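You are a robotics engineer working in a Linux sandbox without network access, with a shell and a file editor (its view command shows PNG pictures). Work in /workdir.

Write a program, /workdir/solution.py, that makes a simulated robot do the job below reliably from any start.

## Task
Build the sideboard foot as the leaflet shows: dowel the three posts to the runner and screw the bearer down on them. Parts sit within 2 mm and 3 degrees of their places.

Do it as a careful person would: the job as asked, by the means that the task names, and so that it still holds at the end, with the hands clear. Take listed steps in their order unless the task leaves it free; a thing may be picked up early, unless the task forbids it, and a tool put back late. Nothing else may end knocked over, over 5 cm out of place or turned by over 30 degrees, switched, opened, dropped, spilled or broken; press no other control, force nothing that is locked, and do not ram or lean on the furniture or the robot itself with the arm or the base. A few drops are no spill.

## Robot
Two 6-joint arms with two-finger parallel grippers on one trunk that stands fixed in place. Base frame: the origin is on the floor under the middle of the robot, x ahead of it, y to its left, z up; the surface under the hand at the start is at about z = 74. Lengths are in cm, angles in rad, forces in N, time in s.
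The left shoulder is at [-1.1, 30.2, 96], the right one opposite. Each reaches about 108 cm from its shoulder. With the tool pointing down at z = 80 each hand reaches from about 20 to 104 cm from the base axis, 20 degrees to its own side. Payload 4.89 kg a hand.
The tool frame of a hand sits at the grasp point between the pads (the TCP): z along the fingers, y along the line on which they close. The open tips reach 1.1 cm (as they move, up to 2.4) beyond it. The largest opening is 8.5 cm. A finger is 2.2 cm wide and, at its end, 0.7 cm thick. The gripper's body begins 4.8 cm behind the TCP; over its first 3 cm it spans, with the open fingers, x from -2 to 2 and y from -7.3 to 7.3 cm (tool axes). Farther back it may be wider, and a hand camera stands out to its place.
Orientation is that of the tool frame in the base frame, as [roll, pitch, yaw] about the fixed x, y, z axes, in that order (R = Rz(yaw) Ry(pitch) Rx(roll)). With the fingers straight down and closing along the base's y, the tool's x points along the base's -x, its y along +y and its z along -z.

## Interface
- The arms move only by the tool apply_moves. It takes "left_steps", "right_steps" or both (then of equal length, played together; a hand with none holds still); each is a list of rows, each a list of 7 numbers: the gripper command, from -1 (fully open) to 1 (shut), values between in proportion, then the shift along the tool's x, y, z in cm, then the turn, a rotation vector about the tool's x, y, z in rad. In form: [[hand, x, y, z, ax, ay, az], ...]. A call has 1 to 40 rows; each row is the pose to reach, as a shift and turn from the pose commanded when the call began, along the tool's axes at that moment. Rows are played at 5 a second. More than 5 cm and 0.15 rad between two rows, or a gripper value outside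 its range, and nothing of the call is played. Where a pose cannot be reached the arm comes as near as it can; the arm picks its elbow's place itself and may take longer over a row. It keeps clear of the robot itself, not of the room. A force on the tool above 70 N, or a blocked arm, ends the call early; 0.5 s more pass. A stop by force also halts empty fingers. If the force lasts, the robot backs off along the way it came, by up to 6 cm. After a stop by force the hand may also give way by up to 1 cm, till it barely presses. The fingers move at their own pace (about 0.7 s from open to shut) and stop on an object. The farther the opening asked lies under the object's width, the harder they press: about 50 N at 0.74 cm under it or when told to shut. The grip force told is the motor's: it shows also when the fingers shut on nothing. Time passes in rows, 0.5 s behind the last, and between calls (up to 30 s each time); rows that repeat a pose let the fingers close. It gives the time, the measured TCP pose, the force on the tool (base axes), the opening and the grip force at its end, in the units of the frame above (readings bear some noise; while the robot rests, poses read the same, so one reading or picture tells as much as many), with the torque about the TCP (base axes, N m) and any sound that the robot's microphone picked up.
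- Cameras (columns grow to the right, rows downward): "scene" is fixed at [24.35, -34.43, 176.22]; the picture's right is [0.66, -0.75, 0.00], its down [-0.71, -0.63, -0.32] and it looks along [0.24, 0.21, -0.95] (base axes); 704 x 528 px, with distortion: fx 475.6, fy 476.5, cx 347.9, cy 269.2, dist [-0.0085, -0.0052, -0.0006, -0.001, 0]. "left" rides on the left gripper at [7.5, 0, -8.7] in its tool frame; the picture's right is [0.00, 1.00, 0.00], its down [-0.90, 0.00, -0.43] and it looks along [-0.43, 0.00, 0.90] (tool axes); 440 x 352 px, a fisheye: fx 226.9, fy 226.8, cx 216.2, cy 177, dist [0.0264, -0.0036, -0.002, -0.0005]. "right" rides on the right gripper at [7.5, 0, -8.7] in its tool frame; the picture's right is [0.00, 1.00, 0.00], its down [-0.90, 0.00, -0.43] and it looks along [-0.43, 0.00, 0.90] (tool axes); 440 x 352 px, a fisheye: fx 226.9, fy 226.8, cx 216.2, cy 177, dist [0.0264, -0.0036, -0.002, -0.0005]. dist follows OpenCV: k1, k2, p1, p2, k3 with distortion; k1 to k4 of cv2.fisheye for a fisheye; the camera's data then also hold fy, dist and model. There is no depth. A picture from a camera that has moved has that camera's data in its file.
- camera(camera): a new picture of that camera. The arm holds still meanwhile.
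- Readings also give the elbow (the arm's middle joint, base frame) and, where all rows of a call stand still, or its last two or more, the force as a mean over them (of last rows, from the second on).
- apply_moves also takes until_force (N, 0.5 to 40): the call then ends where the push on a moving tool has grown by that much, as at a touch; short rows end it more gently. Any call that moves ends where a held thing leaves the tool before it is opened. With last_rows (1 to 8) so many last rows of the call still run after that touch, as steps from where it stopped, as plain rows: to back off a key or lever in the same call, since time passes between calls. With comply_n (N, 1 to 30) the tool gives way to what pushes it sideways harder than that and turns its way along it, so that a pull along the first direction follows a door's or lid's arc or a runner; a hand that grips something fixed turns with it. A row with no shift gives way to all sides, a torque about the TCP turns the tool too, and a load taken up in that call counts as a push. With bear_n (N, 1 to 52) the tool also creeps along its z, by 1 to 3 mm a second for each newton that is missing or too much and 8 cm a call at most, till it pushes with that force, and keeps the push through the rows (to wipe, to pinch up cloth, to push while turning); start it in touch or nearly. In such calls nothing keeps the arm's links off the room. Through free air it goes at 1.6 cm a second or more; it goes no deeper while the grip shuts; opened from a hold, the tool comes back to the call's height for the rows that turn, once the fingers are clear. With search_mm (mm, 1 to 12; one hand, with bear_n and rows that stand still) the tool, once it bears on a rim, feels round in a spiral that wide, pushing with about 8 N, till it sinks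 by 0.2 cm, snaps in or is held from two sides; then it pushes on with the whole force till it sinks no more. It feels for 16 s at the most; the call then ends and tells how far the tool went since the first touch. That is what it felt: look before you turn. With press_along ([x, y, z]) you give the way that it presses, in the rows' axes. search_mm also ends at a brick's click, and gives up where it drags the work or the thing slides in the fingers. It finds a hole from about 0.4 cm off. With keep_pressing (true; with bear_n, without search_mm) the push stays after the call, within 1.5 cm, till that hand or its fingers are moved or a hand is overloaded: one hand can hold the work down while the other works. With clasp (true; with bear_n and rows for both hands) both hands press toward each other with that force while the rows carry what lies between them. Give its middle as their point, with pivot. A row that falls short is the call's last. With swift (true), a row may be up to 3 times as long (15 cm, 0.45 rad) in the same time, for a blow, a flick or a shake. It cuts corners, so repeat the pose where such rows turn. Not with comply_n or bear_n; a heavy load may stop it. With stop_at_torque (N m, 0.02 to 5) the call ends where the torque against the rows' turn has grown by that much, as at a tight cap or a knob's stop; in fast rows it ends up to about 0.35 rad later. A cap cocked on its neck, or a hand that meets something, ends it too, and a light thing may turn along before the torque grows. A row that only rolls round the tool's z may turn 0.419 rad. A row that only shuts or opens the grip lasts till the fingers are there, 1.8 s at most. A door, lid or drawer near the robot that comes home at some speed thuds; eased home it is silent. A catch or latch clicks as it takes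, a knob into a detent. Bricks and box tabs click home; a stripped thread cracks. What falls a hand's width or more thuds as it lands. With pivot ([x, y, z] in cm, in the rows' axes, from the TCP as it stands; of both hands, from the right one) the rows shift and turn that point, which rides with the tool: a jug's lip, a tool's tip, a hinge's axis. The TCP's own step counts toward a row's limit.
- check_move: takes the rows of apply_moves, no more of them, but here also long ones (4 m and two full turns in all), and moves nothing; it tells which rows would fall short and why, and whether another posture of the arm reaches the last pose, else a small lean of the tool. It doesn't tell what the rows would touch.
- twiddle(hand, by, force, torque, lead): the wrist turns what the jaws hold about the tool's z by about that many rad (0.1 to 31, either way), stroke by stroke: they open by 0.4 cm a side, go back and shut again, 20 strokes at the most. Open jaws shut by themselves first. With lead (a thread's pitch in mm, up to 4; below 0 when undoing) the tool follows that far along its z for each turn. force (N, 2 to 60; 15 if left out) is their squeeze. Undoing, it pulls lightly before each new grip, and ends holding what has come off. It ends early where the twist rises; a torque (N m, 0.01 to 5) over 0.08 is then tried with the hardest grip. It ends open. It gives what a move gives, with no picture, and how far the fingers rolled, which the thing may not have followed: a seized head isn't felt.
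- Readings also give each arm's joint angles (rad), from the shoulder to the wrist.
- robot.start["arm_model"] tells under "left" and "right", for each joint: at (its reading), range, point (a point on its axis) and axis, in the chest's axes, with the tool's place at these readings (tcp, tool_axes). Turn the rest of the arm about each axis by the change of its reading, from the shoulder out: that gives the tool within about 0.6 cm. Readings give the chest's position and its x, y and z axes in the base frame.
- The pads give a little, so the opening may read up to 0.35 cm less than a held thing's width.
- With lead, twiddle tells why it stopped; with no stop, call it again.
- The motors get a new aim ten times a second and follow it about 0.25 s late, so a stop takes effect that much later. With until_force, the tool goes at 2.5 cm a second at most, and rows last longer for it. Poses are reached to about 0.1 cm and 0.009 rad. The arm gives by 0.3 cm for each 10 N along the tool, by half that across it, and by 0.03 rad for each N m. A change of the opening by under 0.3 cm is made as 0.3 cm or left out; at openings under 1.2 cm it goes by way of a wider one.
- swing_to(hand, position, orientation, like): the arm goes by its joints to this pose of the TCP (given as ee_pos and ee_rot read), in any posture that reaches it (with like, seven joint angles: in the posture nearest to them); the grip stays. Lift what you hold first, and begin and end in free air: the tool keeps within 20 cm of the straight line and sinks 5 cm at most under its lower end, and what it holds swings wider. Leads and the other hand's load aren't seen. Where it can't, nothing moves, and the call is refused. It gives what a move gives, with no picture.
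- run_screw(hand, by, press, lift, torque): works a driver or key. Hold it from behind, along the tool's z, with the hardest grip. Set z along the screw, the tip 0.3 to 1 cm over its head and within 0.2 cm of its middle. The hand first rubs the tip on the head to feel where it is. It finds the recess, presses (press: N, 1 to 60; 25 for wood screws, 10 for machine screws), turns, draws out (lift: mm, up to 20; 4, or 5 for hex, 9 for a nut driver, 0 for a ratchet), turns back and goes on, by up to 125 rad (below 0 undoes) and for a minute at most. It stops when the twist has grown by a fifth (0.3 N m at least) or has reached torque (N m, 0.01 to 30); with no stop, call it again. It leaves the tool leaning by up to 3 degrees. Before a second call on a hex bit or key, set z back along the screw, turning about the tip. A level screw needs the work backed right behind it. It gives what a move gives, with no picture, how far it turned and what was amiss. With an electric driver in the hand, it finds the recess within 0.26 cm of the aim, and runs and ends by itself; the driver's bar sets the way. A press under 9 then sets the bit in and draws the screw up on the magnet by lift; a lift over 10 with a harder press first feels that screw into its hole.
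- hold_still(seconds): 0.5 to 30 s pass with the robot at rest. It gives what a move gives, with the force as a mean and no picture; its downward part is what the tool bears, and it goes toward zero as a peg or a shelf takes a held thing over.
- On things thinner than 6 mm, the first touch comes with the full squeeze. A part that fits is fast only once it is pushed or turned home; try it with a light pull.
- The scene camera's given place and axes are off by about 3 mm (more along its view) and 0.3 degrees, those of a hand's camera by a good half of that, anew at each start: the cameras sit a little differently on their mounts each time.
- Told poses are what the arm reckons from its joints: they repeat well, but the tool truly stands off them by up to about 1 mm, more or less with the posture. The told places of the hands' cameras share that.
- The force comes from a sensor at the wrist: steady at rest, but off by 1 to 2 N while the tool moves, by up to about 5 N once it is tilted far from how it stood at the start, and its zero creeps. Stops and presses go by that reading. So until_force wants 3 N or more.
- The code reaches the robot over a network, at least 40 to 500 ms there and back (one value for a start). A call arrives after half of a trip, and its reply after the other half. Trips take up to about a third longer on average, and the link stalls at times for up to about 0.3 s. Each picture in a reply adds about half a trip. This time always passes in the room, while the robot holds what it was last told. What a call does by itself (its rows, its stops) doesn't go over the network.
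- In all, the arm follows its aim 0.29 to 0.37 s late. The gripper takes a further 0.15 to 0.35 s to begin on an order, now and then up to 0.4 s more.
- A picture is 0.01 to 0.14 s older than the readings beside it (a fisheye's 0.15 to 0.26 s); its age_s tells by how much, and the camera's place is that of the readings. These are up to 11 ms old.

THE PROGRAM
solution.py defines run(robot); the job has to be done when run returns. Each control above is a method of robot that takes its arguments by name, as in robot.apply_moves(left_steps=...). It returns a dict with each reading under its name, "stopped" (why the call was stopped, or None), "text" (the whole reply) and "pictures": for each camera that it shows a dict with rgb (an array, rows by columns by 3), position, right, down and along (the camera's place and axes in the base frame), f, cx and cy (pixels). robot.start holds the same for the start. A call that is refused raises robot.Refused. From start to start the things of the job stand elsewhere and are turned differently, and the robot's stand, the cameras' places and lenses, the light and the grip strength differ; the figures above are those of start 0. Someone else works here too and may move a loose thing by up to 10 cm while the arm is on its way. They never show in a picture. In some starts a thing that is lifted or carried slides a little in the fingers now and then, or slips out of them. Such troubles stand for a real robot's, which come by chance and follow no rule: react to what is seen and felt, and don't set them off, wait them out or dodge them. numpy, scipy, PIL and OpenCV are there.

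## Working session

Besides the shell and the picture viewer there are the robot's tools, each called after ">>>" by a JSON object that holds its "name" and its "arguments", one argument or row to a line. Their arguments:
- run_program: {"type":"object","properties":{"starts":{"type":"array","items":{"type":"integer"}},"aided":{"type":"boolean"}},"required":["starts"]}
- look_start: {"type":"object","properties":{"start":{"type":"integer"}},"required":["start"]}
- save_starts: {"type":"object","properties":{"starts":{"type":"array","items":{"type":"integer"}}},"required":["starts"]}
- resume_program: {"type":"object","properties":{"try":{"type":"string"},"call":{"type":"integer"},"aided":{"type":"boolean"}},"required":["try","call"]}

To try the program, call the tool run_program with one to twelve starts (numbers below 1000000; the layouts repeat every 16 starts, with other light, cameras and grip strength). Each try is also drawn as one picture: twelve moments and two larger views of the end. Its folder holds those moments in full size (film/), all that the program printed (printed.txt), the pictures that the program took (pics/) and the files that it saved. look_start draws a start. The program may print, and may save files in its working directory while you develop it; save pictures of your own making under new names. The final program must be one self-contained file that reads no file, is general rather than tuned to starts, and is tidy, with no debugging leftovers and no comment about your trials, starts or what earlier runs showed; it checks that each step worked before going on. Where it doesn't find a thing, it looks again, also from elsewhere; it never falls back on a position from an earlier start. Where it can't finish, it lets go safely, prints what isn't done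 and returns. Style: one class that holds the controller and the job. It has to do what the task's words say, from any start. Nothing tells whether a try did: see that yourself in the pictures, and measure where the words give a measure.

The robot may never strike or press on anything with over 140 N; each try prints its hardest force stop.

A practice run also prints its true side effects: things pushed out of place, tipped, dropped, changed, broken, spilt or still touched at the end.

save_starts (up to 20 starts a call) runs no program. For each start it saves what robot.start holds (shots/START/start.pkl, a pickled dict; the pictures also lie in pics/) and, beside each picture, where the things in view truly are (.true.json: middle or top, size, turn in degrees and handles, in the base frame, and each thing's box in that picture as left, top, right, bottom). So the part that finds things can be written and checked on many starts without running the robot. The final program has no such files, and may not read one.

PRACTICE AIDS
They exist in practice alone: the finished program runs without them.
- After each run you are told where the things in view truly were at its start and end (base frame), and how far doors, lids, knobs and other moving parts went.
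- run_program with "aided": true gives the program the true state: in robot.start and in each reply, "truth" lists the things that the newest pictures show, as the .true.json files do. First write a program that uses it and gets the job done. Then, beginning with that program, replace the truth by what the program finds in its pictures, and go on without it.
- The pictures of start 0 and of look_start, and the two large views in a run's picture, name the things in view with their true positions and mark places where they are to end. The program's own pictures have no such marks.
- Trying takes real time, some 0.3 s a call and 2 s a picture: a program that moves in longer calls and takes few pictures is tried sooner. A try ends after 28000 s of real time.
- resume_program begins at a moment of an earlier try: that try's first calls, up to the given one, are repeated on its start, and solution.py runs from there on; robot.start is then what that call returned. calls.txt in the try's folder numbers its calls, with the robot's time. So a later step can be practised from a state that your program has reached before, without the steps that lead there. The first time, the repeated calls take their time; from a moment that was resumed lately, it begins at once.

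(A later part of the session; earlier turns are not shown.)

```bash
cd /workdir && sed -n 780,1083p dev/b_job.py; cat dev/dbg.py; cat dev/e16.py
```

```text
    def shift_bearer(self, grip):
        """Lays the bearer beside the runner, with a quarter turn from hand to hand if that brings its top round."""
        bearer, hand = self.bearer, 'left'
        if not self.close_on(hand, bearer.frame @ grip, self.open_for(hand, BEARER, grip)):
            return
        self.hold(hand, bearer, inverse(grip))
        self.lift(hand, 2)
        if grip[2, 2] > 0.5 or grip[2, 1] < -0.5:
            offset = grip[:3, 3] @ grip[:3, 0]
            turned = (grip @ pose(turn=(-np.pi / 2, 0, 0)))[:3, :3]
            taking = next(each for each in self.bearer_grips([offset - 11]) if np.allclose(each[:3, :3], turned))
            self.hand_over(taking)
            hand, grip = 'right', taking
        spot = self.beside_runner()
        level = self.grasp(hand, at_height(spot, BENCH + np.abs(grip[:3, 2]) @ BEARER.size / 2), QUARTERS[::2])
        goal = level @ pose(grip[:3, 3] @ grip[:3, :3])
        self.travel(hand, raised(goal, 2.5), rest=1)
        self.lower(hand, goal[2, 3] - 0.6, 5, 0.2)
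        self.let_go(hand, bearer.width + 1.8).frame = goal @ bearer.in_hand
        self.lift(hand, 8)

    def right_bearer(self):
        """Finds the fallen bearer and brings it to lie flat, with its top up and room for the hand."""
        def room(grip):
            self.open_for('left', BEARER, grip)
            return self.room('left', [raised(bearer.frame @ grip, z) for z in (0, 2, 4, 6)], bearer)

        def workable(grip):
            tool = bearer.frame @ grip
            return tool[2, 2] < -0.65 and abs(heading(tool)) < 2.3 and room(grip) > 0.15

        def merit(grip):
            return min(0.8, room(grip)) - 0.4 * grip[2, 1] - 0.02 * abs(grip[0, 3]) - (bearer.frame @ grip)[2, 2]

        bearer = self.bearer
        self.find_fallen(bearer)
        for _ in range(6):
            middle = self.bearer_grips([0])[2]
            if bearer.frame[2, 2] > 0.998 and bearer.frame[2, 3] < BENCH + 1.3 and room(middle) > 0.6:
                bearer.frame = bearer.spot(0, 0, BENCH + 0.9)
                return
            grips = [grip for grip in self.bearer_grips((2, 4, 6, 8)) if workable(grip)]
            if grips:
                self.shift_bearer(max(grips, key=merit))
            else:
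                self.drag_bearer()
            if not self.inspect_bearer(bearer):
                self.find_fallen(bearer)
        raise Trouble('the fallen bearer cannot be laid right')

    # ------------------------------------------------------------------------------------ screws

    def take_driver(self):
        driver = self.driver
        self.opening['right'] = 7.0

        def viewpoint(turn=np.pi / 2):
            return pointing_down([*driver.frame[:2, 3], 101], wrap(yaw_of(self.block.frame) + turn))

        for _ in range(3):
            views = [self.watch(self.block, 'right', viewpoint, 0.55), self.view_from('right', viewpoint(np.pi))]
            driver.put(self.fit_thing(driver, views, reaches=(8, 5, 3, 2)).frame)
            grasp = pointing_down([*driver.frame[:2, 3], DRIVER_TOP - 2.85], wrap(yaw_of(driver.frame) + np.pi))
            if self.close_on('right', grasp, 4.2):
                self.hold('right', driver, inverse(at_height(grasp, self.height('right'))) @ driver.frame)
                self.block.riders.remove(driver)
                self.panel_offset = driver.in_hand[2, 3] - panel_ends(self.look('right'), self.tool('right'))[0]
                return self.lift('right', 8, stride=1)
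        raise Trouble('the driver cannot be gripped')

    def follow_driver(self, view):
        """Corrects the driver's pose for its sliding and tilting in the fingers; a tilt makes its panel seem longer."""
        near, far = panel_ends(view, self.tool('right'))
        tilt = pose(turn=(0, TILT_PER_CM * (far - near - PANEL), 0))
        self.driver.in_hand = tilt @ pose((0, 0, near + self.panel_offset), (np.pi, 0, 0))

    def bit_at(self, point, above=0.0, yaw=np.pi):
        """The tool pose that holds the driver upright with the tip of its bit this far over a point."""
        return raised(upright(*point, yaw), above) @ inverse(self.driver.in_hand @ BIT)

    def bring_bit(self, goal):
        """Brings the bit down to a goal from just above it; False if it touches something on the way."""
        self.move('right', raised(goal, 2.0), raised(goal, 1.2), stride=2, rest=1)
        if self.lower('right', goal[2, 3], 4, 0.3):
            return False
        self.settle('right', goal, 21.0)
        return True

    def run_driver(self, **options):
        try:
            self.reading = self.robot.run_screw(hand='right', **options)
        except self.robot.Refused:
            self.reading = self.robot.hold_still(seconds=0.5)
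        self.aim['right'] = self.tool('right')
        self.check_loads()

    def take_screw(self):
        """Draws a screw out of the stand on the magnet of the bit."""
        def over_head(above):
            return self.bit_at(self.stand.spot(*self.screw_slots[0], SCREW_HEAD)[:3, 3], above)

        def watch_slot():
            """How dark the slot looks: a head hides it, an empty one shows its hole."""
            view = self.watch(self.stand, 'right', lambda: over_head(7) @ pose((-5, 0, 0)), 0.6)
            self.follow_driver(view)
            mouth = np.array([*self.screw_slots[0], STAND.size[2] / 2])
            return find_mark(view, view.usable, self.stand.frame, mouth, 0.24, 0.3)[1] or 0.0

        if not self.held['right']:
            self.take_driver()
        full = watch_slot()
        for nudge in NUDGES * 2:
            self.move('right', over_head(6))
            if self.bring_bit(over_head(0.6) @ pose((nudge, 0, 0))):
                self.run_driver(by=6, press=5, lift=20)
            self.lift('right', 3, stride=0.5)
            self.lift('right', 3)
            if watch_slot() > max(0.08, full + 0.04):
                self.hang = SCREW_HANG
                return self.screw_slots.pop(0)
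        raise Trouble('the screw does not come out of the stand')

    def drive_screw(self, x):
        def viewpoint():
            return self.bit_at(self.bearer.spot(x, 0, BEARER_TOP)[:3, 3], SCREW_HANG + 5) @ pose((-4, 0, 0))

        for nudge in NUDGES:
            view = self.watch(self.runner, 'right', viewpoint, 0.5)
            self.follow_driver(view)
            hole, _ = self.hole_in(self.bearer, x, view)
            self.bring_bit(self.bit_at(hole, SCREW_HANG + 0.7) @ pose((nudge, 0, 0)))
            self.run_driver(by=125, press=35, lift=15)
            tight = 'twist' in (self.reading['stopped'] or '')
            self.follow_driver(self.look('right'))
            down = (self.tool('right') @ self.driver.in_hand @ BIT)[2, 3] < BEARER_TOP + 0.3
            self.rise('right', self.bit_at(hole, SCREW_HANG + 2)[2, 3])
            if tight and down:
                self.hang = 0.0
                if self.hole_in(self.bearer, x, self.view_from('right', viewpoint()))[1]:
                    raise Trouble('the screw has been lost on the way')
                return self.bearer.holes.remove(x)
        raise Trouble('the screw does not go home')

    def set_screw(self, x):
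        """Fetches and drives a screw; a driver that has shifted far in the fingers is put back, to be taken anew."""
        self.take_screw()
        self.drive_screw(x)
        askew, _, reach = (self.driver.in_hand @ BIT)[:3, 3]
        if abs(askew) > 0.8 or reach > 19.9:
            self.return_driver()

    def set_right_screw(self):
        """The loose bearer can swivel round its first screw, so the left hand holds its far end down meanwhile."""
        self.opening['left'] = 0
        self.travel('left', self.grasp('left', self.bearer.spot(-14, 0, BEARER_TOP + 4), QUARTERS[1::2], self.bearer))
        try:
            self.lower('left', BEARER_TOP + 1.8, 4, 0.2)
            self.move('left', self.aim['left'], rest=7, bear_n=20, keep_pressing=True)
            self.aim['left'] = self.tool('left')
            if self.push('left') < 10 or abs(self.height('left') - 2.3 - BEARER_TOP) > 0.4:
                raise Trouble('the bearer cannot be held down')
            self.set_screw(12.5)
        finally:
            self.rise('left', BEARER_TOP + 7)
        self.park('left')

    def side_view(self, turn=0.0):
        """The tool pose from which the camera sees the posts under the bearer."""
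        return self.over_runner(0, 86, turn) @ pose((6.5, 0, 0)) @ pose(turn=(0, -0.6, 0))

    def side_grip(self, pitch, back):
        """The tool pose that slopes in under the bearer to the narrow post, drawn back by this much."""
        z = RUNNER_TOP + 0.35 + 1.1 * np.cos(pitch)
        depth = ((POST_TOP - z) * np.cos(pitch) - 2.25) / np.sin(pitch) - 2.5
        return (self.over_runner(0, z) @ pose((-depth, 0, 0)) @ pose(turn=(0, pitch - np.pi / 2, 0))
                @ pose((0, 0, -2.5 - back)))

    def set_middle_screw(self):
        """The narrow post can spin on its one dowel, so the left hand holds it square meanwhile."""
        self.take_screw()
        self.travel('right', pointing_down([*self.stand.frame[:2, 3], 114]), rest=0)
        self.opening['left'] = 6.5
        self.watch(self.runner, 'left', lambda: self.over_runner(0, 96) @ pose((-2, 0, 0)), 0.5)
        self.move('left', self.over_runner(0, 96) @ pose((6.5, 0, 0)), self.side_view(), rest=1)
        pitches = (pitch for pitch in SIDE_PITCHES
                   if self.reaches('left', self.side_grip(pitch, 5), self.side_grip(pitch, 0)))
        pitch = next(pitches, SIDE_PITCHES[0])
        self.move('left', self.side_grip(pitch, 5), rest=2)
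        try:
            if self.move('left', self.side_grip(pitch, 0), stride=0.5, until_force=6):
                raise Trouble('the fingers do not get round the narrow post')
            self.settle('left', self.side_grip(pitch, 0), 1.0)
            if abs(self.jaws('left', 0) - NARROW.size[0]) > 0.3:
                raise Trouble('the narrow post is not held square')
            self.drive_screw(0.0)
        finally:
            self.jaws('left', 6.5)
            self.move('left', self.side_grip(pitch, 5), stride=1)
            self.move('left', self.side_view())

    def return_driver(self):
        """Stands the driver in its hole in the block again, turned as it was; a screw on the bit goes in with it."""
        def over_hole(above, hole=None):
            hole = self.block.spot(-DRIVER_SEAT, 0, BLOCK_TOP)[:3, 3] if hole is None else hole
            return self.bit_at(hole, above, yaw_of(self.block.frame))

        for nudge in NUDGES:
            view = self.watch(self.block, 'right', lambda: over_hole(8) @ pose((-3, 0, 0)), 0.6)
            self.follow_driver(view)
            hole, _ = self.hole_in(self.block, -DRIVER_SEAT, view)
            if self.bring_bit(over_hole(self.hang + 0.5, hole) @ pose((nudge, 0, 0))):
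                self.lower('right', over_hole(-7)[2, 3], 7, 0.3)
            if self.height('right') < over_hole(self.hang - 5.5)[2, 3]:
                self.let_go('right', 7.0).frame = self.driver_seat()
                self.block.riders.append(self.driver)
                return self.lift('right', 7, stride=1.5)
            self.rise('right', over_hole(self.hang + 3)[2, 3])
        raise Trouble('the driver does not go into its block')

    def post_turns(self, view):
        """How far a view shows each post turned against the runner."""
        self.runner.put(self.fit_thing(self.runner, [view], reaches=FINE).frame)
        fits = [self.fit_thing(post, [view], slack=(0.3, 0.3, 0, 0, 0, 0.3), reaches=FINE) for post in self.posts]
        return [wrap(yaw_of(seen.frame) - yaw_of(self.runner.frame), np.pi) if seen.quality > 0.6 else np.inf
                for seen in fits]

    def check_foot(self):
        self.park('right')
        turns = []
        for turn in (0.5, -0.5, 0.0):
            self.move('left', self.side_view(turn), rest=2)
            turns.append(self.post_turns(self.look('left')))
        self.move('left', self.over_runner(0, 96) @ pose((6.5, 0, 0)))
        if np.abs(np.median(turns, axis=0)).max() > np.radians(3):
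            raise Trouble('a post does not stand square')

    # ------------------------------------------------------------------------------------ the whole

    def steps(self):
        steps = [('find the parts', self.find_parts)]
        for name, part, x, holes in STATIONS:
            steps += [(f'set a dowel for the {name} post', partial(self.set_dowel, hole)) for hole in holes]
            steps += [(f'set the {name} post', partial(self.set_post, part, x))]
        return steps + [('lay the bearer on the posts', self.set_bearer),
                        ('drive the right screw', self.set_right_screw),
                        ('drive the left screw', partial(self.set_screw, -12.5)),
                        ('drive the middle screw', self.set_middle_screw),
                        ('put the driver back', self.return_driver), ('check the foot', self.check_foot)]

    def persist(self, step):
        """Does a step, and does it anew after setting right a part that has gone astray in it."""
        astray = None
        for _ in range(7):
            try:
                if astray:
                    self.recover(astray)
                return step()
            except Astray as mishap:
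                astray = mishap.args[0]
        raise Trouble(f'the {astray.part.name} cannot be kept in hand')

    def recover(self, thing):
        if thing in self.posts:
            self.stand_up(thing)
        elif thing is self.bearer:
            self.right_bearer()
        else:
            raise Trouble(f'the {thing.part.name} is lost')

    def put_back(self, hand):
        """Sets what the hand holds down where it was taken from."""
        load = self.held[hand]
        if load is self.driver:
            return self.return_driver()
        goal = load.frame @ inverse(load.in_hand)
        self.lift(hand, 4)
        self.travel(hand, raised(goal, 6))
        self.lower(hand, goal[2, 3] - 0.3, 5)
        self.let_go(hand, min(OPEN, load.width + 1.8))
        self.lift(hand, 6)

    def clear_hands(self):
        for hand in HANDS:
            try:
                if self.held[hand]:
                    self.put_back(hand)
                self.park(hand)
            except (Trouble, Astray, self.robot.Refused):
                print(f'The {hand} hand could not be cleared properly.')

    def build(self):
        steps = self.steps()
        try:
            while steps:
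                self.persist(steps[0][1])
                steps.pop(0)
            print('The foot is built.')
        except Exception as trouble:
            print(f'Stopped: {trouble}. Not done: ' + '; '.join(name for name, _ in steps) + '.')
        self.clear_hands()


def run(robot):
    FootBuilder(robot).build()


import os, pickle, json, time, inspect, traceback
np.set_printoptions(precision=2, suppress=True, linewidth=200)
LOG = open('log.txt', 'a', buffering=1); say = print
def print(*a, **k): say(*a, **k, file=LOG)
SKIP = ('play', 'move', 'run', 'call', '<listcomp>', '<module>', 'look', 'main', '_run_code', '_run_module_code', 'run_path', '_run_module_as_main', '<genexpr>', '<lambda>', 'build', 'step', 'view_from', 'wrapped', 'lift')
def who(n=9): return '<'.join(fr.function for fr in inspect.stack(0)[2:n] if fr.function not in SKIP)
class Spy:
    def __init__(s, robot): s.r = robot; s.n = 0; s.start = robot.start; s.Refused = robot.Refused; s.known = {}; s.last = robot.start; s.seen = []; s.b = None
    def __getattr__(s, name):
        f = getattr(s.r, name)
        def call(**kw):
            try: res = f(**kw)
            except s.Refused as e: print('REFUSED', name, e); raise
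            s.n += 1; w = who()
            if name == 'camera':
                h = kw['camera']; s.last = res if 'left_ee_pos' in res else s.last
                d = dict(res['pictures'][h]); d['who'] = w; d['truth'] = res.get('truth'); d['width'] = s.last[h + '_width'] if h != 'scene' else 0
                d['hand'] = h; d['mount'] = s.b.mount.get(h); s.b.reading = s.last; d['tools'] = {k: s.b.tool(k) for k in HANDS}; d['held'] = {k: v and (v.part.name, v.in_hand) for k, v in s.b.held.items()}
                pickle.dump(d, open(f'v{s.n:03d}.pkl', 'wb')); s.seen = res.get('truth') or []
                extra = ''
                load = s.b.held.get(h)
                if load and s.seen:
                    T = s.b.tool(h); key = {'driver': 'electric cross screwdriver'}.get(load.part.name, load.part.name)
                    c = [t for t in s.seen if t['name'].endswith(key)]
                    if c:
                        t = min(c, key=lambda t: np.linalg.norm(np.array(t['centre']) - T[:3, 3]))
                        extra = f"INHAND {load.part.name} {carry(inverse(T), t['centre'])} tilt {t.get('tilt')} model {load.in_hand[:3, 3]}"
                        sh = [q for q in s.seen if q['name'].endswith('shaft')]
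                        if load.part is DRIVER and sh:
                            p, q = carry(inverse(T), t['centre']), carry(inverse(T), sh[0]['centre'])
                            extra = f"TIP true {q + (q - p) * 0.466} model {(load.in_hand @ BIT)[:3, 3]}"
                print(f'#{s.n} pic {h[0]} {w}', extra)
                for t in s.seen:
                    if t['name'] in ('foot runner', 'foot bearer', 'screw stand', 'tool block', 'narrow post'):
                        o = s.known.get(t['name']); s.known[t['name']] = t
                        if o and np.linalg.norm(np.subtract(o['centre'], t['centre'])[:2]) > 0.8 and abs(o['centre'][2] - t['centre'][2]) < 0.3 and t['centre'][2] < 78 and not load:
                            print('MOVED', t['name'], o['centre'], o.get('yaw'), '->', t['centre'], t.get('yaw'))
            elif 'left_ee_pos' in res:
                s.last = res
                hs = [h for h in HANDS if h + '_steps' in kw or kw.get('hand') == h] or HANDS
                for h in hs:
                    print(f"#{s.n} t{res['t']:.0f} {h[0]} {w[:44]}", np.array(res[h + '_ee_pos']), *(['rot', np.array(res[h + '_ee_rot']) * 57.3] if name == 'run_screw' else []), 'F', np.array(res[h + '_ft_force']), 'w', res[h + '_width'], 'g', round(res[h + '_grip_force']), re.sub(r'stopped in row \d+ \(\w+ hand\): the force on the tool changed by as much.*', 'TOUCH', res['stopped'] or '')[:200])
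                for l in res['text'].split('\n'):
                    if not l.startswith(('t:', 'left_', 'right_', 'chest', 'stopped', 'stops so far', 'truth', 'left joints allow', 'right joints allow', 'turned: 0.0')) and l.strip(): print('      |', l[:400])
            return res
        return call
    def show(s, *names):
        for t in s.seen:
            if any(n in t['name'] for n in names): print('      T', t['name'], t['centre'], t.get('yaw'), t.get('tilt'), t.get('foot_top_z'))
import re
SPY = None
_fit, _cal, _grey = fit, calibrate, slot_yellowness
def fit(views, thing, *a, **k):
    s = _fit(views, thing, *a, **k); w = who(7); part, start = thing.part, thing.frame
    if not any(x in w for x in ('search', 'fit_block', 'sort_posts', 'fit_tumbled')):
        c = [t for t in SPY.seen if part.name in t['name'] and 'shaft' not in t['name']]
        t = c and min(c, key=lambda t: np.linalg.norm(np.array(t['centre']) - s.frame[:3, 3]))
        d = inverse(start) @ s.frame
        print(f'   fit {part.name} q{s.quality:.2f} n{s.sought.astype(int)} m{len(s.marks)} d', d[:3, 3], np.degrees(turn_of(d)).round(1), 'err', t and (s.frame[:3, 3] - t['centre']), w[:30])
    return s
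def calibrate(views, start):
    r = _cal(views, start); print('   cal', len(r[2]), round(r[2].std(), 3)); return r
def slot_yellowness(*a):
    g = _grey(*a); print('   grey', a[2], round(g, 2)); return g
_foot = foot_darkness
def foot_darkness(views, post):
    e = _foot(views, post); print('   foot', round(e, 2)); return e
_sink = sink_contrast
def sink_contrast(view, bearer):
    e = _sink(view, bearer); print('   sink', round(e, 2), [t.get('tilt') for t in SPY.seen if 'bearer' in t['name']]); return e
_tumbled = FootBuilder.fit_tumbled
def fit_tumbled(self, post, views, starts):
    q = _tumbled(self, post, views, starts)
    c = [t for t in SPY.seen if post.part.name in t['name']]
    t = c and min(c, key=lambda t: np.linalg.norm(np.array(t['centre']) - post.frame[:3, 3]))
    print(f'   tumbled {post.part.name} q{q:.2f} at', post.frame[:3, 3], 'up', post.frame[2, :3], 'z', post.frame[:3, 2], 'err', t and post.frame[:3, 3] - t['centre'], t and (t.get('size'), t.get('tilt')))
    return q
FootBuilder.fit_tumbled = fit_tumbled
_spot = FootBuilder.clear_spot
def clear_spot(self, post):
    t0 = time.time(); s = _spot(self, post); print('   spot', s[:3, 3], round(yaw_of(s), 2), round(time.time() - t0, 1), 's'); return s
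FootBuilder.clear_spot = clear_spot
_persist = FootBuilder.persist
def persist(self, step):
    try: return _persist(self, step)
    except Trouble: raise
    except Exception: print('CRASH', traceback.format_exc()); raise
FootBuilder.persist = persist
_recover = FootBuilder.recover
def recover(self, thing):
    save(self, f'fall{self.robot.n}'); return _recover(self, thing)
FootBuilder.recover = recover
def save(b, tag):
    def enc(v):
        if isinstance(v, Thing): return ('T', id(v))
        if isinstance(v, list): return [enc(x) for x in v]
        if isinstance(v, dict): return {k: enc(x) for k, x in v.items()}
        return v
    alls = {id(t): t for t in b.things + [h for h in b.held.values() if h]}
    d = {k: enc(v) for k, v in vars(b).items() if k not in ('robot', 'steps', 'rise', 'clear_hands')}
    d['all'] = {i: {k: (v.name if k == 'part' else enc(v)) for k, v in vars(t).items()} for i, t in alls.items()}
    pickle.dump(d, open(f'state_{tag}.pkl', 'wb')); print('STATE', tag, 'call', b.robot.n)
def load(b, path, n=0):
    d = pickle.load(open(path, 'rb')); alls = d.pop('all'); parts = {v.name: v for k, v in globals().items() if isinstance(v, Part)}
    objs = {i: Thing(DOWEL, None) for i in alls}
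    def dec(v):
        if isinstance(v, tuple) and len(v) == 2 and isinstance(v[0], str) and v[0] == 'T': return objs[v[1]]
        if isinstance(v, list): return [dec(x) for x in v]
        if isinstance(v, dict): return {k: dec(x) for k, x in v.items()}
        return v
    for i, t in alls.items(): vars(objs[i]).update({k: parts[v] if k == 'part' else dec(v) for k, v in t.items()})
    vars(b).update({k: dec(v) for k, v in d.items()}); b.reading = {**b.reading, **b.robot.start}; b.robot.start = {**pickle.load(open('/workdir/shots/0/start.pkl', 'rb')), **b.robot.start}; b.robot.last = b.reading; b.robot.n = n
def begin(robot, path=None, n=0, first=0):
    global SPY
    SPY = Spy(robot); b = SPY.b = FootBuilder(SPY)
    if path: load(b, path, n)
    steps = b.steps()
    def wrap_step(i, name, f):
        def step():
            save(b, i if not os.path.exists(f'state_{i}.pkl') else f'{i}_{b.robot.n}'); print('STEP', i, name); return f()
        return name, step
    b.steps = lambda: [wrap_step(i, *s) for i, s in enumerate(steps)][first:]
    return b
def finish(b):
    try: b.build()
    except Exception: print('CRASH', traceback.format_exc())
    for h in HANDS: b.robot.camera(camera=h)
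    b.robot.camera(camera='scene')
def run(robot): finish(begin(robot))
def which(robot, cases):
    if len(cases) == 1: return cases[0]
    for case in cases:
        for l in open(f'/workdir/runs/{case[0]}/log.txt'):
            m = re.match(rf'#{case[2]} t(\d+) (\w) \S* ?\[(.*?)\]', l)
            if m and abs(int(m[1]) - robot.start['t']) < 1.6 and np.allclose(np.array(m[3].split(), float), robot.start[{'l': 'left', 'r': 'right'}[m[2]] + '_ee_pos'], atol=0.1): return case
    raise Exception('no case')


def run(robot):
    case = which(robot, CASES)
    b = begin(robot, f'/workdir/runs/{case[0]}/state_10.pkl', case[2], first=10)
    b.hang = 0.0
    steps = b.steps
    b.steps = lambda: steps()[:STOP]
    _rise = b.rise
    def rise(hand, z):
        r = _rise(hand, z)
        if hand == 'left':
            before = b.bearer.frame
            v = b.view_from('left', b.overlook(b.bearer)); s = b.fit_thing(b.bearer, [v], reaches=FINE); b.robot.show('bearer', 'runner')
            print('AFTER vs laid', carry(inverse(LAID) @ s.frame, np.outer(BEARER.marks, (1, 0, 0)))[:, :2] - np.outer(BEARER.marks, (1, 0)))
        return r
    b.rise = rise
    LAID = b.bearer.frame.copy()
    b.clear_hands = lambda: None
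    finish(b)

CASES = [('038_start165', 10, 243)]; STOP = 2
```

```bash
cd /workdir && ls runs | tail -40 | tr '\n' ' '; echo; for r in $(ls -d runs/03[0-6]_* runs/038* 2>/dev/null); do [ -f $r/log.txt ] || continue; echo $r; grep -E "fit (foot )?runner.*(post_turns|set_bearer)" $r/log.txt | cut -c1-170; done | head -90
```

```text
032_start143 032_start144 032_start145 032_start146 032_start147 032_start148 032_start149 033_start139 034_start139 035_start139 035_start140 035_start147 036_start150 036_start151 036_start152 036_start153 036_start154 036_start155 036_start156 036_start157 036_start158 036_start160 036_start161 037_start162 037_start163 037_start164 037_start165 037_start166 037_start167 037_start168 037_start169 037_start170 037_start171 037_start172 037_start173 038_start165 039_start165 040_start165 041_start165 042_start165 
runs/030_start128
runs/030_start129
runs/030_start130
runs/030_start131
runs/031_start128
runs/031_start129
runs/031_start131
runs/031_start137
runs/032_start138
   fit runner q0.81 n[184 231] m0 d [0.04 0.03 0.  ] [ 0.   0.  -0.1] err [-0.06  0.03  0.  ] fit_thing<watch<set_bearer<per
runs/032_start139
   fit runner q0.83 n[202 245] m0 d [ 0.07 -0.06  0.  ] [ 0.   0.  -0.3] err [-0.1  -0.05  0.  ] fit_thing<watch<set_bearer<per
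   fit runner q0.83 n[183 231] m0 d [ 0.02 -0.01  0.  ] [ 0.  0. -0.] err [-0.11 -0.07  0.  ] fit_thing<watch<set_bearer<per
runs/032_start140
runs/032_start141
   fit runner q0.80 n[194 237] m0 d [ 0.05 -0.02  0.  ] [0.  0.  0.1] err [-0.02  0.01  0.  ] fit_thing<watch<set_bearer<per
runs/032_start142
   fit runner q0.89 n[176 229] m0 d [ 0.02 -0.06  0.  ] [0. 0. 0.] err [-0.03 -0.09  0.  ] fit_thing<watch<set_bearer<per
runs/032_start143
   fit runner q0.91 n[178 230] m0 d [0.06 0.02 0.  ] [ 0.   0.  -0.1] err [-0.04 -0.02  0.  ] fit_thing<watch<set_bearer<per
runs/032_start144
   fit runner q0.86 n[168 229] m0 d [ 0.13 -0.03  0.  ] [0. 0. 0.] err [ 0.07 -0.07  0.  ] fit_thing<watch<set_bearer<per
runs/032_start145
   fit runner q0.90 n[184 239] m0 d [0.04 0.01 0.  ] [ 0.   0.  -0.2] err [-0.1  -0.11  0.  ] fit_thing<watch<set_bearer<per
runs/032_start146
   fit runner q0.89 n[178 229] m0 d [ 0.09 -0.09  0.  ] [0.  0.  0.4] err [-0.02  0.02  0.  ] fit_thing<watch<set_bearer<per
runs/032_start147
   fit runner q0.82 n[173 230] m0 d [ 0.06 -0.03  0.  ] [ 0.   0.  -0.1] err [-0.12  0.01  0.  ] fit_thing<watch<set_bearer<per
runs/032_start148
   fit runner q0.84 n[182 232] m0 d [0.03 0.01 0.  ] [ 0.  0. -0.] err [-0.05  0.04  0.  ] fit_thing<watch<set_bearer<per
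   fit runner q0.89 n[167 230] m0 d [0.04 0.   0.  ] [ 0.  0. -0.] err [-0.06 -0.01  0.  ] fit_thing<watch<set_bearer<per
runs/032_start149
   fit runner q0.85 n[179 230] m0 d [0.11 0.06 0.  ] [ 0.   0.  -0.1] err [ 0.09 -0.02  0.  ] fit_thing<watch<set_bearer<per
runs/033_start139
   fit runner q0.84 n[184 232] m0 d [-0.   -0.01  0.  ] [ 0.  0. -0.] err [-0.11 -0.05  0.  ] fit_thing<watch<set_bearer<per
runs/034_start139
   fit runner q0.83 n[168 231] m0 d [ 0.   -0.01  0.  ] [0. 0. 0.] err [-0.11 -0.06  0.  ] fit_thing<watch<set_bearer<per
runs/035_start139
runs/035_start140
runs/035_start147
runs/036_start150
runs/036_start151
runs/036_start152
runs/036_start153
runs/036_start154
runs/036_start155
runs/036_start156
runs/036_start157
runs/036_start158
runs/036_start160
runs/036_start161
runs/038_start165
   fit runner q0.93 n[149 200] m0 d [-0.06  0.13  0.  ] [0.  0.  0.6] err [0.05 0.04 0.  ] fit_thing<post_turns<check_foo
   fit runner q0.92 n[150 208] m0 d [ 0.01 -0.    0.  ] [0. 0. 0.] err [0.05 0.03 0.  ] fit_thing<post_turns<check_foo
   fit runner q0.91 n[153 223] m0 d [ 0.01 -0.    0.  ] [ 0.  0. -0.] err [0.04 0.02 0.  ] fit_thing<post_turns<check_foo
```

```bash
cd /workdir && sed -n 1,330p dev/a_vision.py
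```

```text
"""Builds the sideboard foot: dowels and posts on the runner, the bearer screwed down on them.

Lengths are in cm, angles in rad, forces in N. A pose is a 4 x 4 matrix in the base frame. A part's
frame has its origin in the middle of its box, x along its length and z up.
"""
from collections import namedtuple
from functools import partial
from itertools import product
from types import SimpleNamespace as Record

import cv2
import numpy as np
from scipy import ndimage
from scipy.interpolate import RegularGridInterpolator
from scipy.optimize import least_squares
from scipy.spatial.transform import Rotation

BENCH = 74.0
BENCH_TINT = np.array([0.84, 1.0, 1.12])
AREA = (16.0, 84.0, -66.0, 46.0)                 # the searched part of the bench: x from, to, y from, to

Part = namedtuple('Part', 'name size marks mark_radius layer edged', defaults=((), 0.0, 'solid', True))
RUNNER = Part('runner', (36.0, 5.0, 2.6), (-14.1, -10.9, 0.0, 10.9, 14.1), 0.38)
BEARER = Part('bearer', (33.0, 5.0, 1.8), (-12.5, 0.0, 12.5), 0.24)
WIDE = Part('wide post', (5.6, 3.6, 6.0), (0.0,), 0.15, 'pale')
NARROW = Part('narrow post', (4.0, 3.6, 6.0), (0.0,), 0.15, 'pale')
DOWEL = Part('dowel', (0.8, 0.8, 3.0))
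STAND = Part('stand', (12.0, 6.0, 3.9))
BLOCK = Part('tool block', (19.0, 7.0, 7.0), (), 0.45)
DRIVER = Part('driver', (3.95, 3.95, 10.4))
HAND_DRIVER = Part('hand driver', (3.4, 3.4, 13.0), edged=False)
DRIVER_SEAT = 4.2                                # from the middle of the block to each tool's hole
COUNTERSINK = 0.1                                # how deep under the bearer's top its holes show
VOXEL = 0.3
ON_BENCH = (3.0, 3.0, 0, 0, 0, 0.5)              # a fit's slack for a thing that rests flat
TUMBLED = (1.0, 1.0, 1.0, 0.4, 0.4, 0.4)         # and for one that may lie any way
COARSE, FINE = (10, 6, 4, 2.5, 2), (3, 2.5, 2)   # how many pixels off a fit looks for edges, round by round


# ---------------------------------------------------------------------------------------- geometry

def pose(position=(0, 0, 0), turn=(0, 0, 0)):
    """The pose with this position and rotation vector."""
    out = np.eye(4)
    out[:3, :3] = Rotation.from_rotvec(turn).as_matrix()
    out[:3, 3] = position
    return out


def upright(x, y, z, yaw):
    return pose((x, y, z), (0, 0, yaw))


def inverse(frame):
    return np.linalg.inv(frame)


def carry(frame, points):
    """Points given in a frame, in that frame's parent."""
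    return np.asarray(points, float) @ frame[:3, :3].T + frame[:3, 3]


def turn_of(frame):
    return Rotation.from_matrix(frame[:3, :3]).as_rotvec()


def yaw_of(frame):
    return np.arctan2(frame[1, 0], frame[0, 0])


def wrap(angle, period=2 * np.pi):
    return (angle + period / 2) % period - period / 2


def tip_reach(width):
    """How far the finger tips stand beyond the TCP at this opening."""
    return 2.4 - 5.7 * (1 - np.sqrt(1 - (width / 11.4 - 0.1) ** 2))


MOUNT = pose((7.5, 0, -8.7), (0, -0.4455, 0)) @ pose(turn=(0, 0, np.pi / 2))   # a hand's camera in the tool frame


# ---------------------------------------------------------------------------------------- pictures

def project(view, points, frame=None):
    """Pixels of base-frame points in a fisheye view."""
    frame = view.frame if frame is None else frame
    local = (np.asarray(points, float) - frame[:3, 3]) @ frame[:3, :3]
    radius = np.hypot(local[..., 0], local[..., 1]) + 1e-9
    angle = np.minimum(np.arctan2(radius, local[..., 2]), 1.5)
    bent = angle * np.polyval([*view.dist[::-1], 1.0], angle ** 2)
    return local[..., :2] * (bent / radius)[..., None] * view.focal + view.centre


def cast(view, pixels, height):
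    """Where the rays through these pixels meet the level plane at this height."""
    flat = (np.asarray(pixels, float) - view.centre) / view.focal
    bent = np.hypot(flat[..., 0], flat[..., 1]) + 1e-9
    angle = bent
    for _ in range(5):
        angle = bent / np.polyval([*view.dist[::-1], 1.0], angle ** 2)
    rays = np.concatenate([flat * (np.sin(angle) / bent)[..., None], np.cos(angle)[..., None]], -1)
    rays = rays @ view.frame[:3, :3].T
    return view.frame[:3, 3] + rays * ((height - view.frame[2, 3]) / rays[..., 2])[..., None]


def sample(image, pixels):
    """The image at these pixels, zero outside it."""
    grid = np.asarray(pixels, np.float32)
    count = grid.size // 2
    rows = np.resize(grid, (count // 512 + 1, 512, 2))
    out = cv2.remap(image, rows, None, cv2.INTER_LINEAR, borderMode=cv2.BORDER_CONSTANT)
    return out.reshape(len(rows) * 512, -1)[:count].reshape(grid.shape[:-1] + image.shape[2:])


def cover(view, mask, points, grow=2):
    """Clears the mask where a convex body with these corners is seen."""
    points = np.asarray(points, float)
    share = np.linspace(0, 1, 5)[:, None, None, None]
    filled = (points[:, None] * share + points[None] * (1 - share)).reshape(-1, 3)
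    outline = cv2.convexHull(np.round(project(view, filled)).astype(np.int32))
    cv2.fillConvexPoly(mask, outline, 0)
    cv2.polylines(mask, [outline], True, 0, 2 * grow + 1)


def finger_boxes(width):
    """The gripper's fingers and links as (low corner, high corner) in the tool frame, for +y."""
    half, tip = width / 2, tip_reach(width)
    return [((-1.15, half, tip - 4.0), (1.15, half + 0.8, tip)),
            ((-0.9, half, tip - 6.0), (0.9, half + 1.7, tip - 1.6)),
            ((-1.9, half * 0.8 + 0.2, tip - 7.5), (1.9, half + 3.6, tip - 4.6)),
            ((-1.9, 0.5 * half + 0.6, -9.0), (1.9, 7.5, tip - 6.0))]


def make_view(picture, width, mount_error):
    """A hand camera's picture with its corrected pose, colour maps and the mask of usable pixels."""
    told = np.eye(4)
    left, _, right = np.linalg.svd(np.array([picture['right'], picture['down'], picture['along']], float).T)
    told[:3, :3], told[:3, 3] = left @ right, picture['position']
    view = Record(told=told, frame=told @ mount_error, tool=told @ inverse(MOUNT),
                  dist=np.array(picture['dist'], float), centre=np.array([picture['cx'], picture['cy']]),
                  focal=np.array([picture['f'], picture['fy']]))
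    rgb = cv2.GaussianBlur(picture['rgb'].astype(np.float32), (0, 0), 0.7)
    rows, columns = np.indices(rgb.shape[:2])
    usable = ((np.hypot(columns - view.centre[0], rows - view.centre[1]) < 1.04 * view.focal[0])
              & (rows < view.centre[1] + 0.56 * view.focal[1])).astype(np.uint8)
    usable[:2] = usable[:, :2] = usable[:, -2:] = 0
    for (low, high), side in product(finger_boxes(width), (1, -1)):
        cover(view, usable, carry(view.tool, np.array(list(product(*zip(low, high)))) * (1, side, 1)))
    view.usable = usable.astype(np.float32)
    red, green, blue = rgb[usable > 0].T
    blueness = (blue - red) / (blue + red + 20)
    bench = np.median(rgb[usable > 0][blueness > 0.55 * np.percentile(blueness, 92)], axis=0)
    view.rgb = rgb * (BENCH_TINT * bench[1] / bench).astype(np.float32)
    view.light = np.log(rgb.mean(axis=2) + 8)
    view.warmth = (view.rgb[..., 0] - view.rgb[..., 2]) / (view.rgb[..., 0] + view.rgb[..., 2] + 20)
    glare = np.clip((rgb.min(axis=2) - 215) / 25, 0, 1)
    view.solid = np.maximum(np.clip((view.warmth + 0.105) / 0.06, 0, 1), glare)
    view.pale = view.solid * np.clip((0.17 - view.warmth) / 0.05, 0, 1)
    hue, saturation = hue_of(view.rgb)
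    orange = np.clip((saturation - 0.6) / 0.12, 0, 1) * np.clip((13 - np.abs(hue - 19)) / 3, 0, 1)
    view.orange = orange.astype(np.float32)
    return view


def hue_of(rgb):
    """Hue in degrees and saturation of colours in the last axis."""
    red, green, blue = np.moveaxis(np.asarray(rgb, float), -1, 0)
    high, low = np.max(rgb, axis=-1), np.min(rgb, axis=-1)
    return np.degrees(np.arctan2(np.sqrt(3) * (green - blue), 2 * red - green - blue)), (high - low) / (high + 1)


# ---------------------------------------------------------------------------------------- fitting

def box_edges(size, eye):
    """Points on the box edges seen from the eye (box frame): place, direction, on the outline or not."""
    size = np.asarray(size, float)
    points, directions, outline = [], [], []
    for axis in range(3):
        first, second = (axis + 1) % 3, (axis + 2) % 3
        for a, b in product((-1, 1), repeat=2):
            seen = [sign * eye[k] > size[k] / 2 for k, sign in ((first, a), (second, b))]
            if not any(seen):
                continue
            count = int(np.clip(size[axis] / 0.3, 4, 28))
            edge = np.zeros((count, 3))
            edge[:, axis] = np.linspace(-1, 1, count) * (size[axis] / 2 - min(0.35, size[axis] / 5))
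            edge[:, first], edge[:, second] = a * size[first] / 2, b * size[second] / 2
            points.append(edge)
            directions.append(np.tile(np.eye(3)[axis], (count, 1)))
            outline.append(np.full(count, not all(seen)))
    return np.concatenate(points), np.concatenate(directions), np.concatenate(outline)


def peak(scores):
    """Sub-sample index and height of the highest value in each row, and whether it is a true peak."""
    highest = np.argmax(scores, axis=1)
    inner = np.clip(highest, 1, scores.shape[1] - 2)
    before, at, after = (scores[np.arange(len(inner)), inner + k] for k in (-1, 0, 1))
    shift = 0.5 * (before - after) / np.minimum(before - 2 * at + after, -1e-9)
    return inner + np.clip(shift, -0.5, 0.5), at, highest == inner


def find_edges(view, usable, part, frame, reach):
    """Looks across the part's predicted edges, up to reach pixels away, for the real ones."""
    points, directions, outline = box_edges(part.size, carry(inverse(frame), view.frame[:3, 3]))
    pixels = project(view, carry(frame, points))
    along = project(view, carry(frame, points + 0.05 * directions)) - pixels
    length = np.linalg.norm(along, axis=1, keepdims=True)
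    along /= length + 1e-9
    normals = along[:, ::-1] * (1, -1)
    inward = project(view, carry(frame, points * 0.98)) - pixels
    normals *= np.where(np.sum(normals * inward, axis=1) > 0, -1, 1)[:, None]
    steps = np.arange(-reach - 1, reach + 1.1, 0.5)
    grid = (pixels[:, None] + steps[:, None] * normals[:, None])[None] + \
        np.array([-1.5, 0, 1.5])[:, None, None, None] * along[:, None]
    seen = (sample(usable, grid[1])[:, np.abs(steps) <= 3] > 0.99).all(axis=1) & (length[:, 0] > 0.08) & part.edged
    free = sample(usable, grid[1])[:, 2:-2] > 0.99
    solid = sample(view.solid, grid).mean(axis=0)
    if reach > 3:
        seen &= outline
        scores = (solid[:, :-4] - solid[:, 4:]) * (1 - 0.4 * np.abs(steps[2:-2]) / reach)
        floor = 0.15
    else:
        colour = sample(view.rgb, grid).mean(axis=0)
        change = colour[:, 4:] - colour[:, :-4]
        change -= 0.6 * change.mean(axis=2, keepdims=True)
        scores = np.linalg.norm(change, axis=2) / (colour.mean(axis=(1, 2))[:, None] + 10)
        floor = 0.035
    index, height, true = peak(scores * free)
    offsets = steps[2] + 0.5 * index
    found = seen & true & (height > floor)
    kinds = np.stack([directions[:, 0], 1 - directions[:, 0]], axis=1)
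    return Record(points=points[found], normals=normals[found], weights=np.clip(height / floor / 3, 0.3, 1)[found],
                  pixels=(pixels + offsets[:, None] * normals)[found],
                  votes=kinds[found], sought=kinds[seen].sum(axis=0))


def find_mark(view, usable, frame, place, radius, reach):
    """The pixel of a dark round hole near this place of the frame, and its darkness (None if hidden)."""
    step = 0.03
    line = np.arange(-int((reach + 2.2 * radius) / step), int((reach + 2.2 * radius) / step) + 1) * step
    patch = np.stack([*np.meshgrid(line, line, indexing='ij'), np.zeros((len(line),) * 2)], -1) + place
    pixels = project(view, carry(frame, patch))
    middle = len(line) // 2
    near = slice(middle - int(1.4 * radius / step), middle + int(1.4 * radius / step) + 1)
    if sample(usable, pixels[near, near]).min() < 0.99:
        return None, None
    light = sample(view.light, pixels)
    level = np.median(light)
    dark = np.clip(level - light, -0.2, 0.75) * (sample(usable, pixels) > 0.99)
    score = cv2.GaussianBlur(dark, (0, 0), 0.6 * radius / step) - cv2.GaussianBlur(dark, (0, 0), 1.4 * radius / step)
    window = np.hypot(*np.meshgrid(line, line)) <= reach
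    row, column = np.unravel_index(np.argmax(np.where(window, score, -1)), score.shape)
    if np.hypot(line[row], line[column]) > reach - 1.5 * step:
        return None, 0.0
    cuts = score[row - 1:row + 2, column], score[row, column - 1:column + 2]
    shift = [peak(np.array([cut]))[0][0] - 1 for cut in cuts]
    spot = np.add(place, (line[row] + step * shift[0], line[column] + step * shift[1], 0))
    return project(view, carry(frame, spot)), float(score[row, column])


def observe(view, usable, part, frame, reach, marks):
    """The edge points and holes of a part found in a view, as constraints along pixel directions.

    Each has votes for the part's place across and along its length; sought sums those of all in view.
    """
    seen = find_edges(view, usable, part, frame, reach)
    seen.edges, seen.marks = len(seen.points), []
    for x in marks if reach <= 4 else ():
        place = np.array([x, 0, part.size[2] / 2 - COUNTERSINK * (part is BEARER)])
        pixel, darkness = find_mark(view, usable, frame, place, part.mark_radius, 0.45)
        seen.sought = seen.sought + (0, 4 * (darkness is not None))
        if darkness and darkness > 0.33 * part.mark_radius:
            seen.marks.append(x)
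            seen.points = np.vstack([seen.points, place, place])
            seen.normals = np.vstack([seen.normals, np.eye(2)])
            seen.pixels = np.vstack([seen.pixels, pixel, pixel])
            seen.votes = np.vstack([seen.votes, (0, 2), (0, 2)])
            seen.weights = np.append(seen.weights, [16 * part.mark_radius] * 2)
    return seen


def misfit(view, seen, frame, camera=None):
    return np.sum((project(view, carry(frame, seen.points), camera) - seen.pixels) * seen.normals, axis=1)


def soften(errors, scale):
    """Residuals whose squares sum to a Cauchy loss."""
    return np.sign(errors) * scale * np.sqrt(np.log1p((errors / scale) ** 2))


def mask_for(view, things):
    """The view's usable pixels without those that show these things."""
    mask = view.usable.copy()
    for thing in things:
        cover(view, mask, thing.corners())
    return mask


class Thing:
    """Something on the bench: its kind, its pose, its open holes and what rides on it."""

    def __init__(self, part, frame):
        self.part, self.frame, self.holes, self.riders = part, frame, list(part.marks), []
        self.in_hand = self.width = None

    def put(self, frame):
        for rider in self.riders:
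            rider.put(frame @ inverse(self.frame) @ rider.frame)
        self.frame = frame

    def corners(self):
        return carry(self.frame, np.array(list(product((-0.5, 0.5), repeat=3))) * self.part.size)

    def top(self):
        return self.corners()[:, 2].max()

    def spot(self, x, y, z):
        """The upright pose over a place of this thing, at a height over the floor."""
        return upright(*carry(self.frame, (x, y, 0))[:2], z, yaw_of(self.frame))


def fit(views, thing, slack=ON_BENCH, reaches=COARSE, others=()):
    """Refines the pose of a thing with what rides on it, as far as the other things let it be seen.

    slack is the prior's spread along and about the thing's axes; 0 is fixed. The result's quality is
    the share of the edge points and holes in view that lie where the pose puts them.
    """
    free = np.flatnonzero(slack)
```

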